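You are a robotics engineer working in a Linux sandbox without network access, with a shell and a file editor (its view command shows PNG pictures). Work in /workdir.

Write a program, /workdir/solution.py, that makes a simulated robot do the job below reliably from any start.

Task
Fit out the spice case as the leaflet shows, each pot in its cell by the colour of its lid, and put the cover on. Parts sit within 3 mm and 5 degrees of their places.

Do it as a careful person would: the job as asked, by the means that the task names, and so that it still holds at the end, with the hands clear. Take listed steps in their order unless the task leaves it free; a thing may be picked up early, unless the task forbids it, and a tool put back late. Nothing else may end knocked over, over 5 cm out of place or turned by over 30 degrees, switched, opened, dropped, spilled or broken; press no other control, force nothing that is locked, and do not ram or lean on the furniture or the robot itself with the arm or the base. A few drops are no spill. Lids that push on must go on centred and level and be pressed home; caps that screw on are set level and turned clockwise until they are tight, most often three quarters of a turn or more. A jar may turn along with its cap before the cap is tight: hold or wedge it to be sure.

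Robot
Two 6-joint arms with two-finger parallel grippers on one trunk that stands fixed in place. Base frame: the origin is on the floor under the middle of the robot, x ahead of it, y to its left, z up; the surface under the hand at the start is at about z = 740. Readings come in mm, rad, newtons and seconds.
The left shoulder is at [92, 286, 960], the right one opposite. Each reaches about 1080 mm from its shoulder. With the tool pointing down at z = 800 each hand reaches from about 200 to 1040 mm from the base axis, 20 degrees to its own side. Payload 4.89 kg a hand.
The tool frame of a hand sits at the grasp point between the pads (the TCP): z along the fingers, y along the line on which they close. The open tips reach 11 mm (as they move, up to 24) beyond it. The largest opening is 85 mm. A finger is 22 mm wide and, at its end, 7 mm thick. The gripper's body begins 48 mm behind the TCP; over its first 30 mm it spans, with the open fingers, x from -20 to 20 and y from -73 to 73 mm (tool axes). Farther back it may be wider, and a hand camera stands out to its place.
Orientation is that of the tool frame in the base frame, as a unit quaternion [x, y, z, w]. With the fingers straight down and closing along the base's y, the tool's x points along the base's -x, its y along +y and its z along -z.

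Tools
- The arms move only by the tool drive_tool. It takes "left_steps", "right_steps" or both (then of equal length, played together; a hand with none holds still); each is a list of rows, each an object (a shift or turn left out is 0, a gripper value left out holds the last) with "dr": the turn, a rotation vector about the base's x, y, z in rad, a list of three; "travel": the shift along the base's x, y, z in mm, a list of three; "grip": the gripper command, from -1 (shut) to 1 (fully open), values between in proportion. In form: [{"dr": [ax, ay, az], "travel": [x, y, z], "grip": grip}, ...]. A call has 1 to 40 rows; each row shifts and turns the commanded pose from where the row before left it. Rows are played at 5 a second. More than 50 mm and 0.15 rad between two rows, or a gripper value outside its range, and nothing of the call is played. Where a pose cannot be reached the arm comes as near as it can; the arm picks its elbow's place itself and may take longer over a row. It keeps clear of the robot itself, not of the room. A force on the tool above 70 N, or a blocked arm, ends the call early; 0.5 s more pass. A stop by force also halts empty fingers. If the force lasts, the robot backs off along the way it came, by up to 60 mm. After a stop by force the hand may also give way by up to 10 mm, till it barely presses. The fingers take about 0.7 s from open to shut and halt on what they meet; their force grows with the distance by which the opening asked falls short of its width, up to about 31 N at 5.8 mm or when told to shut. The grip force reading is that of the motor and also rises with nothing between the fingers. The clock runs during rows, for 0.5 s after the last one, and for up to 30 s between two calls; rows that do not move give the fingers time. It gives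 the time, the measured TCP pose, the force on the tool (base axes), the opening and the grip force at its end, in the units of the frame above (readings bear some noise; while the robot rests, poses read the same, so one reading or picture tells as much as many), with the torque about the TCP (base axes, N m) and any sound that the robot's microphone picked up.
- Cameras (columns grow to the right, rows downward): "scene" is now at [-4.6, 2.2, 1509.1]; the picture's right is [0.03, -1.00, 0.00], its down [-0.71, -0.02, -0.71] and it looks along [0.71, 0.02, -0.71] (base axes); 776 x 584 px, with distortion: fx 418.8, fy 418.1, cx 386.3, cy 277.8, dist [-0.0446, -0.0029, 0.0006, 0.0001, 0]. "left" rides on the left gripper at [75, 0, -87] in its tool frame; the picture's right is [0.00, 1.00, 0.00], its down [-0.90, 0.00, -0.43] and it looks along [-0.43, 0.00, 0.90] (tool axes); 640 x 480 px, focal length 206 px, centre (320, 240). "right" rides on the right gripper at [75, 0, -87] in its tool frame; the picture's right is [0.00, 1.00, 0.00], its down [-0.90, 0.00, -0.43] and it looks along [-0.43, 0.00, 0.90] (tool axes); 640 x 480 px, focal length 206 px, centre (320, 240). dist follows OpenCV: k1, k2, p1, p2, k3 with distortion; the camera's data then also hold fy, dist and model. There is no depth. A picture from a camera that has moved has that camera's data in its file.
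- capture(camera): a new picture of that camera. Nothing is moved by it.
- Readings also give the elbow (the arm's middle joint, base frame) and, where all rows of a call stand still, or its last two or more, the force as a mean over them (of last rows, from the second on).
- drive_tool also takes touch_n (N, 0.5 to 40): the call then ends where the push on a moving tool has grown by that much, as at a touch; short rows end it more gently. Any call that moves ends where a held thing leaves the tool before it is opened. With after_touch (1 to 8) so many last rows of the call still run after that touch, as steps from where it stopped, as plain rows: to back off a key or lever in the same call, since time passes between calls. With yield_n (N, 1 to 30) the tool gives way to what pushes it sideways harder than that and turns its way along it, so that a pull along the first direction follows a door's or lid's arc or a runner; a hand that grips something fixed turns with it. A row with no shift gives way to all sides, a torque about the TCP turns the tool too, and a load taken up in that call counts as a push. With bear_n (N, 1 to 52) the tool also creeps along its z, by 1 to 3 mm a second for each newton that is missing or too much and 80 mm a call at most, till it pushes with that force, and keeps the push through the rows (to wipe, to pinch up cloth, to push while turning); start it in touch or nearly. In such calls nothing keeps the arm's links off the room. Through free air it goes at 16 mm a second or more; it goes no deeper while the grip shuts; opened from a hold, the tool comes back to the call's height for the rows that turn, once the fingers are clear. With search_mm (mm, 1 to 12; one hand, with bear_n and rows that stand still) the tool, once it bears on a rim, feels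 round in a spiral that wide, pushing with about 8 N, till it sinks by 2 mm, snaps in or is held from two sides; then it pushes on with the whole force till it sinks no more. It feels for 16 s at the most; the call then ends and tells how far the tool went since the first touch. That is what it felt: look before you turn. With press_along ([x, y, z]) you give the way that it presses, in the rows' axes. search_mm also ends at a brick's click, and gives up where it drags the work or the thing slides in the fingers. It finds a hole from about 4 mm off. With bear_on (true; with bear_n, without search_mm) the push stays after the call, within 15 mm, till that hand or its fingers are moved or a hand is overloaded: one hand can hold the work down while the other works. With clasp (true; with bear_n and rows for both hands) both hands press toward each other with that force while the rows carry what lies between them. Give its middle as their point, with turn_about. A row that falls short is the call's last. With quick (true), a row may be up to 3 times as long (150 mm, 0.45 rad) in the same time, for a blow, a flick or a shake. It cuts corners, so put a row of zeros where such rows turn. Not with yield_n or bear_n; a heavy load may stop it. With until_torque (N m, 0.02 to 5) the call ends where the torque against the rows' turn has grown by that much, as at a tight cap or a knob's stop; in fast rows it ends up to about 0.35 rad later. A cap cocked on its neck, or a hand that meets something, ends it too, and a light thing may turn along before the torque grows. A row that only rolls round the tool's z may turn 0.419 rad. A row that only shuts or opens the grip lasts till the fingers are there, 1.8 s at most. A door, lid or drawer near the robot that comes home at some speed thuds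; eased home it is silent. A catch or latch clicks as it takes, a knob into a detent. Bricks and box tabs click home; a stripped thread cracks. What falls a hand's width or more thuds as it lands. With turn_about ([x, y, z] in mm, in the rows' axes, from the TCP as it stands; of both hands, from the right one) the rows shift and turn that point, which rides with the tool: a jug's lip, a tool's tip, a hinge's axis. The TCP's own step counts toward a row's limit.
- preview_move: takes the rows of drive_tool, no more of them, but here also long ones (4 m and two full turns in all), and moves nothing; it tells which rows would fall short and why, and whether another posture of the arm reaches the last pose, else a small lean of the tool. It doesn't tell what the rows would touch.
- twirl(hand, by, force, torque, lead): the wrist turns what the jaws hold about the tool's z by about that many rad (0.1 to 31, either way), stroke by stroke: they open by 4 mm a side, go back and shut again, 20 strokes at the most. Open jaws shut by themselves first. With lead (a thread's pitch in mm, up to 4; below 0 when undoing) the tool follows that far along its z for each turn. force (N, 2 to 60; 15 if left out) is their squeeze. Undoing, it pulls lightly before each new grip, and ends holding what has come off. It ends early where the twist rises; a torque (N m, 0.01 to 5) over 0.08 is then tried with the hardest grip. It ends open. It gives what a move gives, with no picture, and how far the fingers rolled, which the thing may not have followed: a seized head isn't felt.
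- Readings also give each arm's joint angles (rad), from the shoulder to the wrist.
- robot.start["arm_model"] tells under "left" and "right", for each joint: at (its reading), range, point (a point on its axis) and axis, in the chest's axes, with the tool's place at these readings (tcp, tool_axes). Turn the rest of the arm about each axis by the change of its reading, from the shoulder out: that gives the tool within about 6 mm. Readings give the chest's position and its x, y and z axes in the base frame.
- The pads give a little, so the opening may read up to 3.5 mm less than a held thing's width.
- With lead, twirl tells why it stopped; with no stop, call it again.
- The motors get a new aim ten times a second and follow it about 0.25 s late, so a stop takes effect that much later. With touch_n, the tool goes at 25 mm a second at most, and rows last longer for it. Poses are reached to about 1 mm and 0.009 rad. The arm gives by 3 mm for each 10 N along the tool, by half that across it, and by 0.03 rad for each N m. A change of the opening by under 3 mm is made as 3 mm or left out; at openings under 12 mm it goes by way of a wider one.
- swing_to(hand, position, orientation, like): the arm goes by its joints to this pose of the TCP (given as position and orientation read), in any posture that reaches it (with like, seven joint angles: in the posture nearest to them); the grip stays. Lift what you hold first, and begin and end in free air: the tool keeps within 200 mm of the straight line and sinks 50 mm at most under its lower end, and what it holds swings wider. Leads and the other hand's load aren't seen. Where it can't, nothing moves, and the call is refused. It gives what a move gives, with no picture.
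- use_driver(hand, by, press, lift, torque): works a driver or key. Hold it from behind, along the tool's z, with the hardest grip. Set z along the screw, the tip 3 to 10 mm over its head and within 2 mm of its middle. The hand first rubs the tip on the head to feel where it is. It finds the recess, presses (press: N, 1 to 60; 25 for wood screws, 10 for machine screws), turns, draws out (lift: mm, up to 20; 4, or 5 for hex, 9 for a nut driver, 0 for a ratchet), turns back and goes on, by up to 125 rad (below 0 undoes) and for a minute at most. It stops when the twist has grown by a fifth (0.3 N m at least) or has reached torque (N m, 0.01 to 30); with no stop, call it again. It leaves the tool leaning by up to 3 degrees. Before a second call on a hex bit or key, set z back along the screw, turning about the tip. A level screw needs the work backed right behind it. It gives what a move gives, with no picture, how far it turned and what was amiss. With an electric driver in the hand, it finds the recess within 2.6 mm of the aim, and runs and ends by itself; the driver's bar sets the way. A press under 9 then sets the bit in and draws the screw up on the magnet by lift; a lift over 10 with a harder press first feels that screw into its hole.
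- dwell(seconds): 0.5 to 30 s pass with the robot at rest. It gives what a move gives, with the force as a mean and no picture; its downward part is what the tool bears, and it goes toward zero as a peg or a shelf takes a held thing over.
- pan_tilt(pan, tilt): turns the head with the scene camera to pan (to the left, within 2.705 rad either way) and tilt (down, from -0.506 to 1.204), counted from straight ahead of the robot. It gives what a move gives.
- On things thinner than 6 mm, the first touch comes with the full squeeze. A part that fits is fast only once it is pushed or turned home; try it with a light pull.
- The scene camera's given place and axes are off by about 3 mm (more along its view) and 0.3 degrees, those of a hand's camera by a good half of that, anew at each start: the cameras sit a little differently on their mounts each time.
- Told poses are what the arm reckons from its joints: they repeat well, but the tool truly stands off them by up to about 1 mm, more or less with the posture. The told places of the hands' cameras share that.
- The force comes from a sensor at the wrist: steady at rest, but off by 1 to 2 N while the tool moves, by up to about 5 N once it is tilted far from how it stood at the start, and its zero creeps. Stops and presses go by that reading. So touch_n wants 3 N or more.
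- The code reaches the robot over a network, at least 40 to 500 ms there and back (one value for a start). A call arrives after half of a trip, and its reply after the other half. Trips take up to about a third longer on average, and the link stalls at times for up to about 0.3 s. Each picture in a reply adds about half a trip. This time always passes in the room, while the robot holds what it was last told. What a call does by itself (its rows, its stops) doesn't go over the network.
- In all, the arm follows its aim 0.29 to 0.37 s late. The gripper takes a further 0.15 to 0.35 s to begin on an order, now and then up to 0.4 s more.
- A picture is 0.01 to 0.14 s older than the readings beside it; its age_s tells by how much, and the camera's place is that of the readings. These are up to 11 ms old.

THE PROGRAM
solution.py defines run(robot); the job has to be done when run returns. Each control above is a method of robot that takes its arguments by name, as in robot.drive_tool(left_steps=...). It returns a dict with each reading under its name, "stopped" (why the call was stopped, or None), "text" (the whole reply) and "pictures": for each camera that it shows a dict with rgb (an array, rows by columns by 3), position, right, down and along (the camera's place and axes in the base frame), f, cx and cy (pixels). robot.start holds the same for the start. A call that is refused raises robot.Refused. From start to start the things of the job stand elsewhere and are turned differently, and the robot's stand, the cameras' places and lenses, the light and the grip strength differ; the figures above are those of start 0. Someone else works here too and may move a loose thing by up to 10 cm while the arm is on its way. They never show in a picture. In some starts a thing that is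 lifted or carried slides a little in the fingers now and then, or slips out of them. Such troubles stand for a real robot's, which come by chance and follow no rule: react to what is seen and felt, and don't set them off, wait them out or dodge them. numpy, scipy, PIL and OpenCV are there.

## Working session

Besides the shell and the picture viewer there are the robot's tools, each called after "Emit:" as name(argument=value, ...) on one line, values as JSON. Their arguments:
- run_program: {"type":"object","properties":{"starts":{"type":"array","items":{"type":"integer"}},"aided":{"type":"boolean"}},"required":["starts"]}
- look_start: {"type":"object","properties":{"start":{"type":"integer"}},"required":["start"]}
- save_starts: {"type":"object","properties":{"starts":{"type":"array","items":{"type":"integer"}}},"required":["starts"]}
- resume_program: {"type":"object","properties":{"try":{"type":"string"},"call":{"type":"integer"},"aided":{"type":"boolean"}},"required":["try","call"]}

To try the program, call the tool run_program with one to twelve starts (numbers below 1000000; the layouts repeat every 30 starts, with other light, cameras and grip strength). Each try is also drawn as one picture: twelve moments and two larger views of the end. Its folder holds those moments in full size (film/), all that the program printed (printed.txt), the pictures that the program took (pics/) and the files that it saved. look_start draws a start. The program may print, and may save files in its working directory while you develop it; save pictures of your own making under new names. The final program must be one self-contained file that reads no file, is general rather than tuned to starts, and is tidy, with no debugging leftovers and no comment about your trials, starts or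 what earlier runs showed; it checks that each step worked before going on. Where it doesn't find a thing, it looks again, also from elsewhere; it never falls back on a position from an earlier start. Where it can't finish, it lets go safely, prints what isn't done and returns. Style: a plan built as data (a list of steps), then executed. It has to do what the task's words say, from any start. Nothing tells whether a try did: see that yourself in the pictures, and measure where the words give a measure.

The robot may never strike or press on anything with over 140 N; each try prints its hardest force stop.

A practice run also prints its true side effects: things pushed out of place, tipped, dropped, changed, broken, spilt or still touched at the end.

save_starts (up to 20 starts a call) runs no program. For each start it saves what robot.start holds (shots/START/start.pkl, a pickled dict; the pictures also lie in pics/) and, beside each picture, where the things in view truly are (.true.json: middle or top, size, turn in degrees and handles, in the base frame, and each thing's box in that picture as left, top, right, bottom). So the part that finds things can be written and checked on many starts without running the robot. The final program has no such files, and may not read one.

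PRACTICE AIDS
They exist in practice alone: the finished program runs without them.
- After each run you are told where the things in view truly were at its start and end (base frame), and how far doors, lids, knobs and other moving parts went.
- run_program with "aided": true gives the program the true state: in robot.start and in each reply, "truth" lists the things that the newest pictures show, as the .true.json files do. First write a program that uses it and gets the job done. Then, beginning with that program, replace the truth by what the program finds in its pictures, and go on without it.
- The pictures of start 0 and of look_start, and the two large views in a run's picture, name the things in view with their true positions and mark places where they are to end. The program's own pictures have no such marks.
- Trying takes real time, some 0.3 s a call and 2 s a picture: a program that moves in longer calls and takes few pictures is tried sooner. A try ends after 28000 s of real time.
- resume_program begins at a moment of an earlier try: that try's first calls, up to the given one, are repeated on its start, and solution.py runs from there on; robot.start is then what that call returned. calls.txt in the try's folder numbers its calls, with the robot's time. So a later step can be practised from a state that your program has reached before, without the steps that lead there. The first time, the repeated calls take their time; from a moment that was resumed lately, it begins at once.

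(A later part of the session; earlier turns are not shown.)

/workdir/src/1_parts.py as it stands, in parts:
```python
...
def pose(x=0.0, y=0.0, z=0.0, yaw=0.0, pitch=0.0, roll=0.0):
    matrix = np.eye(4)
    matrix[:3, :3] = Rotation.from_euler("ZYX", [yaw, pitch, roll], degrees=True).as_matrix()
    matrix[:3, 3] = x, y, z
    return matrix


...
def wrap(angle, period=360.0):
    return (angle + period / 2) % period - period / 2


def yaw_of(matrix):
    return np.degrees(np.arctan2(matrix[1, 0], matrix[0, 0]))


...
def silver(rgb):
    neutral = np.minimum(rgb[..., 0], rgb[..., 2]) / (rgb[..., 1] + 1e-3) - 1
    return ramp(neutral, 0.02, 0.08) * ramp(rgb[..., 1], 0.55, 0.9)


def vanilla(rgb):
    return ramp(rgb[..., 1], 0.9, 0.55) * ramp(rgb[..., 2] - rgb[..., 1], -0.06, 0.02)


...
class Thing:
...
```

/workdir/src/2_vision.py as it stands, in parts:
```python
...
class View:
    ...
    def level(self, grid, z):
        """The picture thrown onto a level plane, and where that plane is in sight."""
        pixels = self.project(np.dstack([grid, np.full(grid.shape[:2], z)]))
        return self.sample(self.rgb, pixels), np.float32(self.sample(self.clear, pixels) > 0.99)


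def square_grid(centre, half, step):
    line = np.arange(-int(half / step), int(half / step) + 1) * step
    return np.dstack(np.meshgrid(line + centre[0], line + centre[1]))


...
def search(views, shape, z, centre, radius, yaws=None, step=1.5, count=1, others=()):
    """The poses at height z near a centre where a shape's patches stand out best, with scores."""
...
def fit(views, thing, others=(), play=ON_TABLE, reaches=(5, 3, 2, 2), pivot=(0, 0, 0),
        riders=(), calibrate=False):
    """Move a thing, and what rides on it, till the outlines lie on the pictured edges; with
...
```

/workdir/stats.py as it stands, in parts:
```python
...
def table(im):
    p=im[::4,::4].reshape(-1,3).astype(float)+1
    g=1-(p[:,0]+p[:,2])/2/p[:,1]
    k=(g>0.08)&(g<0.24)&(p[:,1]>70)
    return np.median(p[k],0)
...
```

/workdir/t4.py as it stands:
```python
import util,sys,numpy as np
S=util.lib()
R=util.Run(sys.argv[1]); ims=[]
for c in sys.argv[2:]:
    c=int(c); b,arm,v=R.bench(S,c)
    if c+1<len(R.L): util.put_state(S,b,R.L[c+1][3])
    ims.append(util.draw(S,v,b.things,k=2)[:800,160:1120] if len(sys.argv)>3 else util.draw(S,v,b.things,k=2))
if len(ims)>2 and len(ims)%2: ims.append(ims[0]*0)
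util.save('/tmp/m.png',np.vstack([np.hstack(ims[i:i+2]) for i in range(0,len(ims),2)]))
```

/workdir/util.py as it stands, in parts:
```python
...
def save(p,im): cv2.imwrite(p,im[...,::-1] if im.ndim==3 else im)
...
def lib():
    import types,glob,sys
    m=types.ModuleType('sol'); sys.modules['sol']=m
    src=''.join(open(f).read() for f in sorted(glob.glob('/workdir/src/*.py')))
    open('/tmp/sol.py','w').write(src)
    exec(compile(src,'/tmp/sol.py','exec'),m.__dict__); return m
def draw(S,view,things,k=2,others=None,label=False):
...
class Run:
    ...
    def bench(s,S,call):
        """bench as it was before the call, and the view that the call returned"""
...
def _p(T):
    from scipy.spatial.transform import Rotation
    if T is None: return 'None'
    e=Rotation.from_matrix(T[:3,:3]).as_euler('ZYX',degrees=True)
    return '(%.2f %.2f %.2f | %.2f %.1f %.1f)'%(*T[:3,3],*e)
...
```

```bash
cd /workdir && for s in 3 8; do grep -E "STEP.*divider|felt|squared" runs/012_start$s/printed.txt | sed -E 's/ p[0-9]+ t[0-9]+\] +/ /; s/STEP (.*) \(.*/== \1/' | awk '/squared/{sq=$5" "$8; next} {print $0, " sq", sq; sq=""}' | cut -c1-170; done
```

```text
[c35 == long divider  sq 
[c75 felt 3 (0, False) <-0.0><+0.0><+0.4> (0.38 -0.18 22.98 | 0.25 0.2 -0.1) 0.1/-0.05 0.5/-0.03 0.0/-0.02  sq -0.25 -0.3
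[c79 == long divider  sq 
[c106 felt 3 (0, False) <-0.4><-0.3><-0.4> (-0.09 0.27 23.25 | 0.16 -0.1 -0.2) 0.7/0.03 0.8/-0.00 0.6/0.03  sq -0.23 0.2
[c110 == long divider  sq 
[c136 felt 3 (0, False) <-0.0><-0.1><-0.0> (0.37 0.00 23.09 | 0.06 -0.1 0.1) 0.2/-0.03 0.2/-0.02 0.4/-0.04  sq -0.38 -0.1
[c140 == short divider  sq 
[c163 felt 1 (-1, True) <+1.3> (0.03 0.01 31.17 | -0.16 0.2 -0.2) 0.6/0.04  sq -0.42 -0.3
[c178 felt 2 (1, False) <+0.8><-1.7> (-0.14 0.48 23.49 | -0.18 -0.2 -0.1) 0.0/0.04 2.4/-0.19  sq 0.07 -0.2
[c191 felt 1 (-1, True) <+1.3> (-0.20 -0.03 31.02 | -0.18 0.1 -0.1) -0.3/0.09  sq 0.72 -0.3
[c205 felt 2 (-1, False) <+0.7><+2.7> (-1.16 -0.42 23.34 | 0.32 0.1 -0.1) 0.3/0.05 0.3/0.00  sq -0.16 -0.1
[c218 felt 1 (-1, True) <+1.5> (0.10 -0.26 30.95 | 0.34 -0.1 -0.1) 0.2/0.07  sq -4.95 -0.5
[c231 felt 1 (-1, True) <+2.3> (0.30 0.26 31.33 | -0.49 0.1 0.3) 1.0/0.05  sq -0.10 -0.4
[c246 felt 2 (-1, False) <+1.0><+1.3> (0.20 -0.66 23.03 | 0.32 0.1 0.3) 0.2/0.07 0.3/-0.00  sq 0.39 -0.4
[c263 felt 3 (1, False) <+1.0><-0.7><-3.0> (1.04 -0.14 19.53 | 0.37 0.1 0.3) -0.3/0.03 1.7/-0.03 0.8/0.05  sq -0.15 -0.4
[c278 felt 2 (-1, False) <+0.9><+1.7> (-0.04 -1.08 23.04 | 0.56 -0.1 -0.0) 0.3/0.02 0.2/0.04  sq 1.54 -0.2
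[c302 == short divider  sq 
[c328 felt 3 (0, False) <+0.3><+0.7><+0.2> (0.25 0.52 12.94 | 0.22 -0.2 0.1) 0.0/0.06 -0.2/-0.03 0.3/-0.03  sq -0.71 -0.5
[c332 == short divider  sq 
[c358 felt 3 (-1, False) <-0.1><+0.6><+1.8> (0.13 -0.19 12.42 | 0.34 -0.0 -0.3) 0.4/0.02 0.5/0.05 1.0/0.02  sq -0.38 -0.3
[c373 felt 2 (1, False) <+1.1><-1.6> (1.06 -0.21 24.60 | -0.26 -0.3 -0.4) 0.4/-0.00 2.7/-0.16  sq -0.07 -0.1
[c388 felt 2 (-1, False) <+0.6><+1.8> (-0.43 -0.41 23.12 | -0.35 0.1 -0.3) -0.4/0.04 -0.4/0.00  sq 0.31 -0.3
[c401 felt 1 (-1, True) <+2.2> (0.04 0.19 30.61 | -0.14 0.1 -0.1) -0.8/0.02  sq 0.37 -0.0
[c418 felt 3 (0, False) <+0.6><+0.7><+0.3> (-0.15 0.43 12.92 | -0.26 0.2 0.4) -0.1/0.03 0.0/0.01 0.0/0.03  sq -0.05 0.0
[c422 == short divider  sq 
[c448 felt 3 (0, False) <+0.7><+1.1><-0.4> (-0.27 0.37 13.19 | 0.05 -0.1 0.2) 0.3/0.01 0.2/-0.01 0.4/0.03  sq -3.48 -0.1
[c35 == long divider  sq 
[c60 felt 3 (0, False) <+0.2><-0.2><+0.0> (0.06 -0.48 23.33 | -0.10 0.1 -0.1) 0.5/-0.06 0.5/0.05 0.5/-0.04  sq -0.71 0.1
[c64 == long divider  sq 
[c104 felt 3 (1, False) <+0.4><-0.0><-1.5> (0.61 0.13 23.19 | 0.31 -0.2 -0.3) -0.4/-0.02 0.0/-0.06 0.0/-0.08  sq -0.35 -0.1
[c120 felt 3 (-1, False) <-0.2><+0.0><+1.3> (-0.85 -0.09 23.54 | 0.05 0.4 -0.1) -0.2/0.05 0.2/0.06 1.3/0.12  sq 0.08 -0.1
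[c137 felt 3 (0, False) <-0.0><-0.3><-0.2> (0.32 0.10 23.02 | -0.02 -0.0 0.0) 0.5/-0.17 0.8/-0.14 0.6/-0.10  sq 0.41 0.0
[c141 == long divider  sq 
[c162 == long divider  sq 
[c198 felt 1 (-1, True) <-0.1> (0.16 -0.09 38.84 | 0.11 0.0 0.2) 1.4/0.18  sq -0.44 -0.2
[c213 felt 2 (-1, True) <-0.3><+1.9> (-0.22 0.78 31.12 | -0.34 0.2 0.1) -0.8/-0.08 0.8/-0.07  sq 0.22 -0.3
[c230 felt 3 (1, False) <-0.1><-0.3><-2.2> (0.69 -0.56 22.97 | 0.10 -0.4 -0.2) 0.7/-0.10 0.8/0.02 2.4/-0.24  sq 0.25 -0.0
[c247 felt 3 (-1, False) <+0.1><-0.4><+2.7> (-1.15 -0.28 23.00 | 0.05 0.2 0.1) -0.2/0.13 1.2/0.07 1.5/0.19  sq 0.04 -0.0
[c264 felt 3 (0, False) <-0.2><+0.3><+0.3> (-0.44 -0.38 22.89 | 0.43 0.0 -0.1) 0.1/-0.09 -0.3/-0.02 0.5/-0.01  sq 0.05 -0.1
[c268 == short divider  sq 
[c294 felt 3 (0, False) <-0.6><-0.9><-0.3> (-0.34 -0.22 12.87 | 0.16 0.3 0.0) 0.3/0.04 -0.2/0.06 -0.4/0.06  sq -0.60 0.0
[c298 == short divider  sq 
[c320 felt 1 (1, True) <-2.4> (-0.12 0.05 31.01 | -0.10 0.3 -0.1) 0.7/0.09  sq -1.01 -0.1
[c335 felt 2 (1, False) <-0.0><-1.4> (-0.03 0.49 23.88 | -0.07 0.1 -0.1) 0.1/0.17 0.1/0.02  sq -0.09 -0.1
[c352 felt 3 (0, False) <+0.5><-0.5><-1.1> (-0.65 -0.44 13.26 | 0.37 -0.0 -0.1) 0.8/0.00 -0.5/-0.05 0.2/-0.02  sq 0.29 -0.1
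[c356 == short divider  sq 
[c382 felt 3 (1, False) <-1.0><-1.1><-1.6> (0.04 -0.28 13.39 | -0.09 0.1 -0.1) 0.3/0.08 0.4/0.10 1.0/0.09  sq -0.81 0.1
[c399 felt 3 (0, False) <-0.1><-0.3><-0.4> (-0.42 -0.45 13.01 | -0.07 -0.0 -0.1) -0.4/0.10 -0.7/0.02 -0.2/0.05  sq 0.25 -0.2
The pink pot was felt to go home, but no picture bears that out.  sq 
```

```bash
cd /workdir && cat > t13.py <<'E'
import util,sys,numpy as np,re
S=util.lib(); inv=np.linalg.inv
R=util.Run('12:8')
for c in (104,120,137,198,213,230,247,264):
    out=[]
    for k in range(c-9,c+1):
        st=R.L[k+1][3]; case=st['things'][0][0]
        for m,h,g,aim,fg in st['arms']:
            if h is not None and R.L[k][0]=='drive_tool':
                p=inv(case)@st['things'][h][0]; a=inv(case)@aim@g
                y0=min(S.LONG_SLOTS,key=lambda y:abs(y-p[1,3]))
                if p[2,3]<58: out.append('z%.0f aim(%.1f %.1f) at(%.1f %.1f %.2f)'%(p[2,3]-8,a[0,3],a[1,3]-y0,p[0,3],p[1,3]-y0,S.wrap(S.yaw_of(p),180)))
    print(c,' | '.join(out[-5:]))
E
python3 t13.py; python3 t4.py 12:8 764 >/dev/null; cp /tmp/m.png /tmp/a.png; python3 -c "
import util
for r,a,b in (('12:3',606,616),('12:8',403,410)):
  R=util.Run(r)
  for c in range(a,b):
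    n,kw,x,_=R.L[c]; s='left' if 'left_steps' in kw else 'right'; print(c,n,len(kw.get(s+'_steps',[])),x.get('clock'),x.get(s+'_position'),x.get(s+'_grip_width'),x.get(s+'_wrist_force'),(x.get('stopped') or '')[:50])
"
```

```text
104 z47 aim(-0.3 -1.0) at(0.6 0.5 -0.18) | z47 aim(-0.7 -1.3) at(0.5 0.3 0.31) | z38 aim(-0.7 -1.3) at(0.6 0.2 0.31) | z31 aim(-0.7 -1.3) at(0.5 -0.1 0.31) | z23 aim(-0.7 -1.3) at(0.6 0.1 0.31)
120 z46 aim(-0.6 -0.0) at(0.6 1.9 -0.03) | z47 aim(-1.3 -1.2) at(-0.8 0.1 -0.03) | z39 aim(-1.3 -1.2) at(-0.8 -0.0 -0.03) | z31 aim(-1.3 -1.2) at(-0.7 -0.1 -0.03) | z24 aim(-1.3 -1.2) at(-0.9 -0.1 0.05)
137 z47 aim(-0.6 -1.0) at(0.8 0.6 -0.02) | z47 aim(-1.0 -1.4) at(-0.0 0.7 -0.02) | z39 aim(-1.0 -1.4) at(0.3 0.2 -0.02) | z31 aim(-1.0 -1.4) at(0.2 0.3 -0.02) | z23 aim(-1.0 -1.4) at(0.3 0.1 -0.02)
198 z36 aim(0.1 -26.5) at(1.7 -24.7 -0.01) | z47 aim(0.0 -0.0) at(1.2 0.7 0.11) | z47 aim(-0.7 -0.4) at(0.1 0.7 0.11) | z47 aim(-0.8 -0.9) at(0.2 -0.2 0.11) | z39 aim(-0.8 -0.9) at(0.2 -0.1 0.11)
213 z47 aim(-0.0 0.4) at(-0.2 0.3 0.15) | z47 aim(0.1 0.4) at(-0.3 0.2 -0.34) | z47 aim(0.3 0.5) at(-0.1 1.4 -0.34) | z39 aim(0.3 0.5) at(-0.3 0.9 -0.34) | z31 aim(0.3 0.5) at(-0.2 0.8 -0.34)
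230 z47 aim(0.6 -0.4) at(-0.9 -0.3 0.18) | z47 aim(1.1 -0.4) at(0.7 -1.0 0.19) | z39 aim(1.1 -0.4) at(0.6 -0.9 0.19) | z31 aim(1.1 -0.4) at(0.7 -0.7 0.19) | z23 aim(1.1 -0.4) at(0.7 -0.6 0.10)
247 z47 aim(-0.1 0.4) at(-1.3 -0.7 0.62) | z47 aim(0.3 0.6) at(-0.8 -0.8 0.05) | z39 aim(0.3 0.6) at(-0.8 -0.6 0.05) | z32 aim(0.3 0.6) at(-0.8 -0.5 0.05) | z23 aim(0.3 0.6) at(-1.2 -0.3 0.05)
264 z47 aim(1.0 0.7) at(-0.4 -1.4 0.51) | z47 aim(1.2 1.3) at(-0.4 -0.5 0.51) | z39 aim(1.2 1.3) at(-0.3 -0.4 0.43) | z31 aim(1.2 1.3) at(-0.4 -0.5 0.27) | z23 aim(1.2 1.3) at(-0.4 -0.4 0.43)
606 capture 0 None None None None 
607 drive_tool 3 1291.8 [762.7, 364.3, 839.1] 56.0 [0.1, 0.1, 0.8] 
608 drive_tool 7 1294.2 [762.4, 364.3, 804.0] 56.0 [0.4, 0.4, 0.6] 
609 drive_tool 1 1296.8 [762.4, 364.3, 804.1] 42.2 [0.2, 0.2, 0.9] 
610 drive_tool 9 1299.6 [762.4, 364.4, 899.6] 42.2 [0.0, -0.1, -0.4] 
611 drive_tool 11 1301.6 [699.4, 169.9, 900.0] 0.0 [0.8, 0.2, 0.5] stopped in row 5 (left hand): the held thing left 
612 drive_tool 14 1305.4 [329.7, 503.4, 999.5] 0.0 [0.6, -0.8, 0.1] 
613 drive_tool 16 1309.6 [690.4, 31.6, 1028.6] 84.8 [0.0, 0.3, 0.5] 
614 capture 0 None None None None 
615 drive_tool 8 1312.8 [861.1, 222.3, 1028.8] 84.8 [0.1, 0.2, 0.3] 
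403 capture 0 None None None None 
404 drive_tool 9 793.0 [797.9, 166.6, 865.1] 56.2 [-0.6, -0.6, 0.2] 
405 capture 0 None None None None 
406 drive_tool 3 794.8 [799.2, 167.2, 840.4] 56.2 [0.2, 0.1, 1.2] 
407 drive_tool 7 797.1 [799.3, 167.3, 805.4] 56.2 [0.0, 0.0, 1.4] 
408 drive_tool 1 799.0 [799.3, 167.2, 805.4] 0.0 [0.2, 0.1, 1.3] 
409 drive_tool 1 800.7 [799.3, 167.3, 805.4] 56.2 [-0.2, 0.1, 1.3] 
```

View /tmp/a.png

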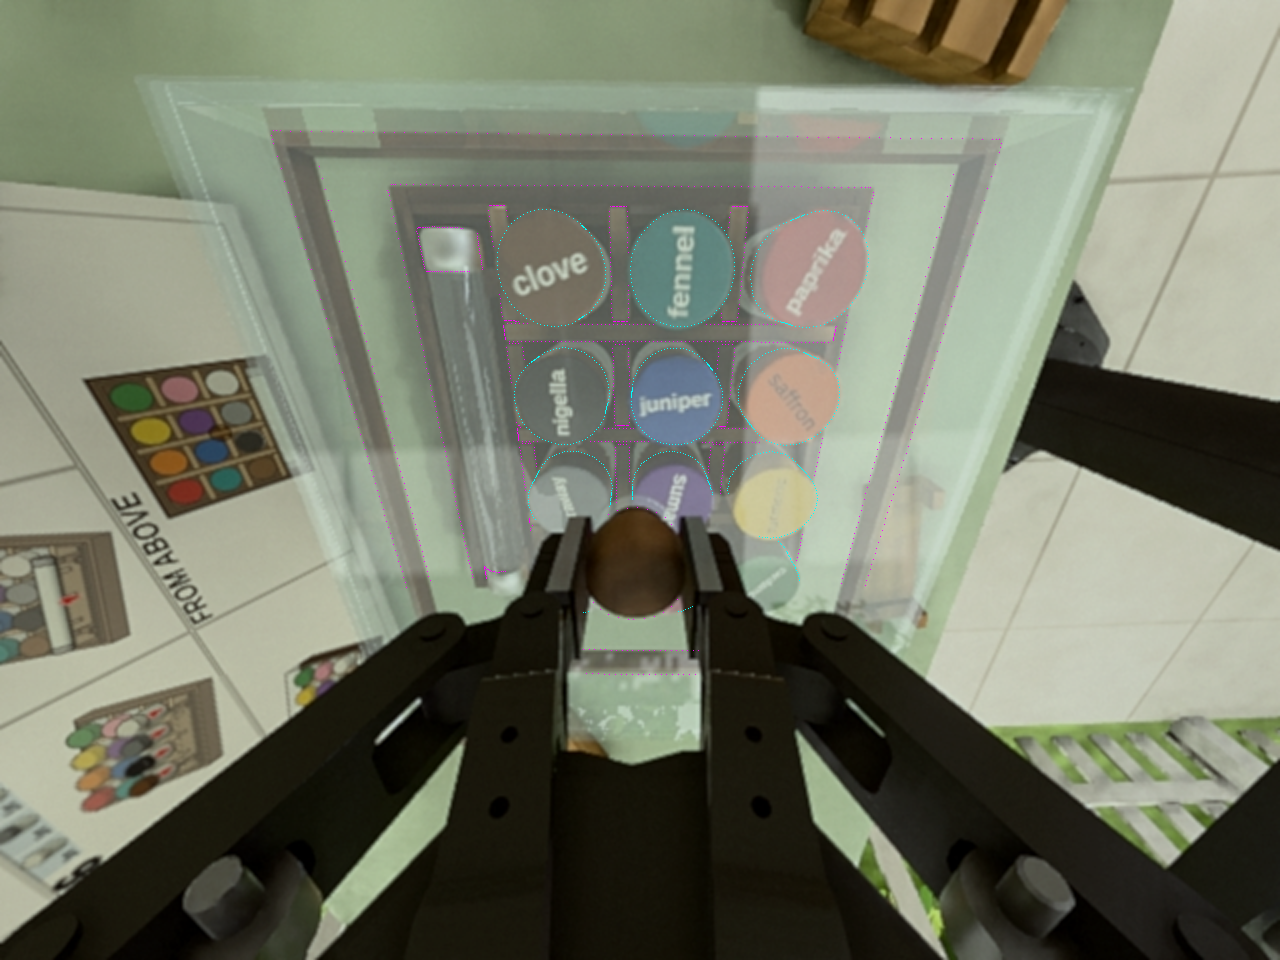

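```bash
cd /workdir && grep -E "^\[c(14[1-9]|16[2-9]|35|7[3-6][0-9]) " runs/012_start8/printed.txt | grep -E "long div|tube|cover|held|lined|lowered|case ch" | cut -c1-190; cat > t14.py <<'E'
import util,sys,numpy as np,time,cv2
from util import _p
S=util.lib(); inv=np.linalg.inv
R=util.Run('12:8'); tp=R.L[36][3]['things'][-2][0]; rows=[]
for last in (35,426,719):
    b,_,_=R.bench(S,last); V=[R.bench(S,c)[2] for c in [c for c in R.pic if c<=last][-7:]]
    sh=b.parts[-2].shape
    for sc,p in S.search(V,sh,752,b.table.pose[:2,3],680,None,3,2,[b.case]):
        t=S.Thing('x',sh,p); print(last,round(sc,2),_p(p),round(S.fit(V,t,[b.case],reaches=(3,3,2,2)),2))
g=S.square_grid(tp[:2,3],120,1.2)
rows.append(np.hstack([np.clip(v.level(g,764)[0]*[140,155,130],0,255) for v in V]))
rows.append(np.hstack([np.dstack([S.silver(r),S.vanilla(r),s*.4])*255 for r,s in [v.level(g,764) for v in V]]))
R=util.Run('12:3'); V=[R.bench(S,c)[2] for c in [c for c in R.pic if c<=627][-7:]]
g=S.square_grid((689,299),120,1.2)
rows.append(np.hstack([np.clip(v.level(g,761)[0]*[140,155,130],0,255) for v in V]))
R=util.Run('12:8'); C=[]
for c in [c for c in R.pic if 141<c<148][:2]:
    b,arm,v=R.bench(S,c); C.append(util.draw(S,v,b.things,k=2)[250:700,290:990])
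rows.append(np.hstack(C))
util.save('/tmp/m.png',np.vstack([r[:,:1400] for r in rows]).astype('uint8'))
E
python3 t14.py
```

```text
[c35 p16 t76]   case change (-0.01 0.32 0.22 | 0.07 -0.0 0.0) sup 0.96 True
[c35 p16 t76]     long divider (933.61 131.55 756.98 | 110.69 0.0 -0.0) [0.35, 0.34, 0.28, 0.26, 0.24, 0.17, 0.15, 0.06, 0.05]
[c35 p16 t76]     long divider (963.22 142.61 757.00 | 110.67 0.0 -0.0) [0.35, 0.34, 0.28, 0.26, 0.24, 0.17, 0.15, 0.06, 0.05]
[c35 p16 t76]     long divider (903.91 120.17 757.04 | 110.61 0.0 -0.0) [0.35, 0.34, 0.28, 0.26, 0.24, 0.17, 0.15, 0.06, 0.05]
[c35 p16 t76]     tube (639.88 -75.18 750.94 | 98.08 -0.0 -0.0) [0.17]
[c35 p16 t76]     cover (910.14 -487.63 739.41 | 94.82 -0.0 0.0) [0.37]
[c35 p16 t76] STEP long divider (0.00 47.50 8.00 | 0.00 0.0 0.0)
[c141 p46 t291]   case change (0.01 -0.34 0.02 | -0.05 -0.0 -0.0) sup 0.99 True
[c141 p46 t291]   seat long divider True (0.30 -0.04 0.22 | -0.02 0.1 -0.0) sup 0.99 looks 1
[c141 p46 t291] STEP long divider (0.00 -58.50 8.00 | 0.00 0.0 0.0)
[c146 p48 t302]   ! confirm the long divider is not where it was sup 0.21
[c146 p48 t302]   ! carry_out the long divider is not where it was sup 0.21
[c162 p55 t332]   case change (-0.65 0.48 -0.70 | 0.09 -0.0 0.0) sup 0.92 True
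[c162 p55 t332]     long divider (962.37 142.33 756.62 | 111.00 0.0 -0.0) [0.23]
[c162 p55 t332]     tube (639.88 -75.18 750.38 | 98.12 -0.0 -0.0) [0.17]
[c162 p55 t332]     cover (910.99 -488.16 738.77 | 94.81 -0.0 0.0) [0.37]
[c162 p55 t332] STEP long divider (0.00 -58.50 8.00 | 0.00 0.0 0.0)
[c166 p57 t367]   confirm long divider (962.25 141.98 757.54 | 111.04 -0.0 -0.0) moved (-0.28 0.25 0.93 | 0.03 -0.0 0.0) [0.21]
[c168 p58 t372]   confirm long divider (962.97 142.18 757.35 | -69.08 0.0 0.0) moved (0.07 0.75 -0.19 | -0.12 -0.0 -0.0) [0.53]
[c734 p211 t1497]   case change (-0.19 0.16 -0.08 | -0.01 -0.0 0.0) sup 0.77 True
[c734 p211 t1497]     tube (639.50 -74.88 749.25 | 97.77 -0.0 0.0) [0.18]
[c734 p211 t1497]     cover (910.04 -487.91 739.38 | 94.77 -0.0 0.0) [0.35]
[c734 p211 t1497] STEP tube (0.00 -79.50 38.00 | 0.00 0.0 0.0)
[c738 p213 t1522]   confirm tube (639.51 -74.48 752.61 | 98.35 0.0 -0.0) moved (0.40 -0.06 3.36 | 0.58 0.0 0.0) [0.19]
[c740 p214 t1526]   confirm tube (639.92 -75.67 752.23 | 97.79 -0.0 -0.0) moved (-1.24 -0.23 -0.38 | -0.56 -0.0 -0.0) [0.29]
[c746 p215 t1539]   held change (-0.20 -0.01 -0.03 | -0.03 -0.0 0.0) sup 0.82 1.00 24.2 at (900.05 -196.12 836.69 | 87.36 -0.4 0.2)
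[c746 p215 t1539]   case change (0.99 -0.64 0.06 | 0.03 -0.0 -0.0) sup 0.79 True
[c749 p216 t1542]   held change (-0.06 0.10 -0.00 | 0.14 0.0 0.0) sup 0.81 1.00 24.2 at (900.47 -195.29 799.89 | 87.50 -0.4 0.2)
[c749 p216 t1542]   case change (-0.00 0.40 -0.26 | -0.04 -0.0 0.0) sup 0.74 True
[c752 p216 t1548]   lined 3 (0.01 0.29 -0.36 | 0.03 0.2 -0.3) [-0.2 -0.5  0.6] [ 0.11 -0.02  0.02]
[c753 p216 t1551]   lowered () (0.19 0.10 1.44 | 0.11 -0.3 -0.4) [-1.44  0.73  1.7 ] [-0.1  -0.2   0.01]
[c756 p217 t1555]   case change (-0.01 -0.26 0.37 | -0.01 -0.0 0.0) sup 0.82 True
[c756 p217 t1555]   seat tube True (0.18 0.92 1.58 | 0.04 0.0 -0.0) sup 0.99 looks 1
[c756 p217 t1555] STEP cover (0.00 0.00 36.00 | 0.00 0.0 0.0)
[c758 p218 t1562]   confirm cover (912.09 -488.07 738.77 | -85.30 -0.0 -0.0) moved (0.33 2.03 -0.61 | -0.07 -0.0 0.0) [0.43]
[c764 p219 t1577]   held change (-0.80 0.07 0.40 | -0.40 0.2 0.1) sup 0.74 0.78 27.7 at (820.44 -193.37 835.84 | 86.70 -0.3 0.1)
[c764 p219 t1577]   case change (-0.00 0.00 0.00 | -0.00 0.0 -0.0) sup 0.06 False
[c766 p220 t1587]   held change (-0.09 -0.09 -0.06 | -0.04 0.0 -0.0) sup 0.76 0.86 27.7 at (909.43 -490.90 835.71 | -85.02 -0.4 0.1)
[c769 p220 t1595]   lowered () (2.97 -2.71 0.03 | 0.29 -0.4 0.2) [ 1.15 -0.6  -1.6 ] [0.09 0.24 0.03]
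35 0.4 (640.01 -76.33 752.00 | 98.00 0.0 0.0) 0.42
35 0.17 (1120.01 19.67 752.00 | 174.00 0.0 0.0) 0.28
426 0.42 (640.01 -76.33 752.00 | 98.00 0.0 0.0) 0.4
426 0.17 (544.01 -580.33 752.00 | 78.00 0.0 0.0) 0.21
719 0.44 (640.01 -76.33 752.00 | 98.00 0.0 0.0) 0.34
719 0.18 (544.01 -583.33 752.00 | 78.00 0.0 0.0) 0.19
```

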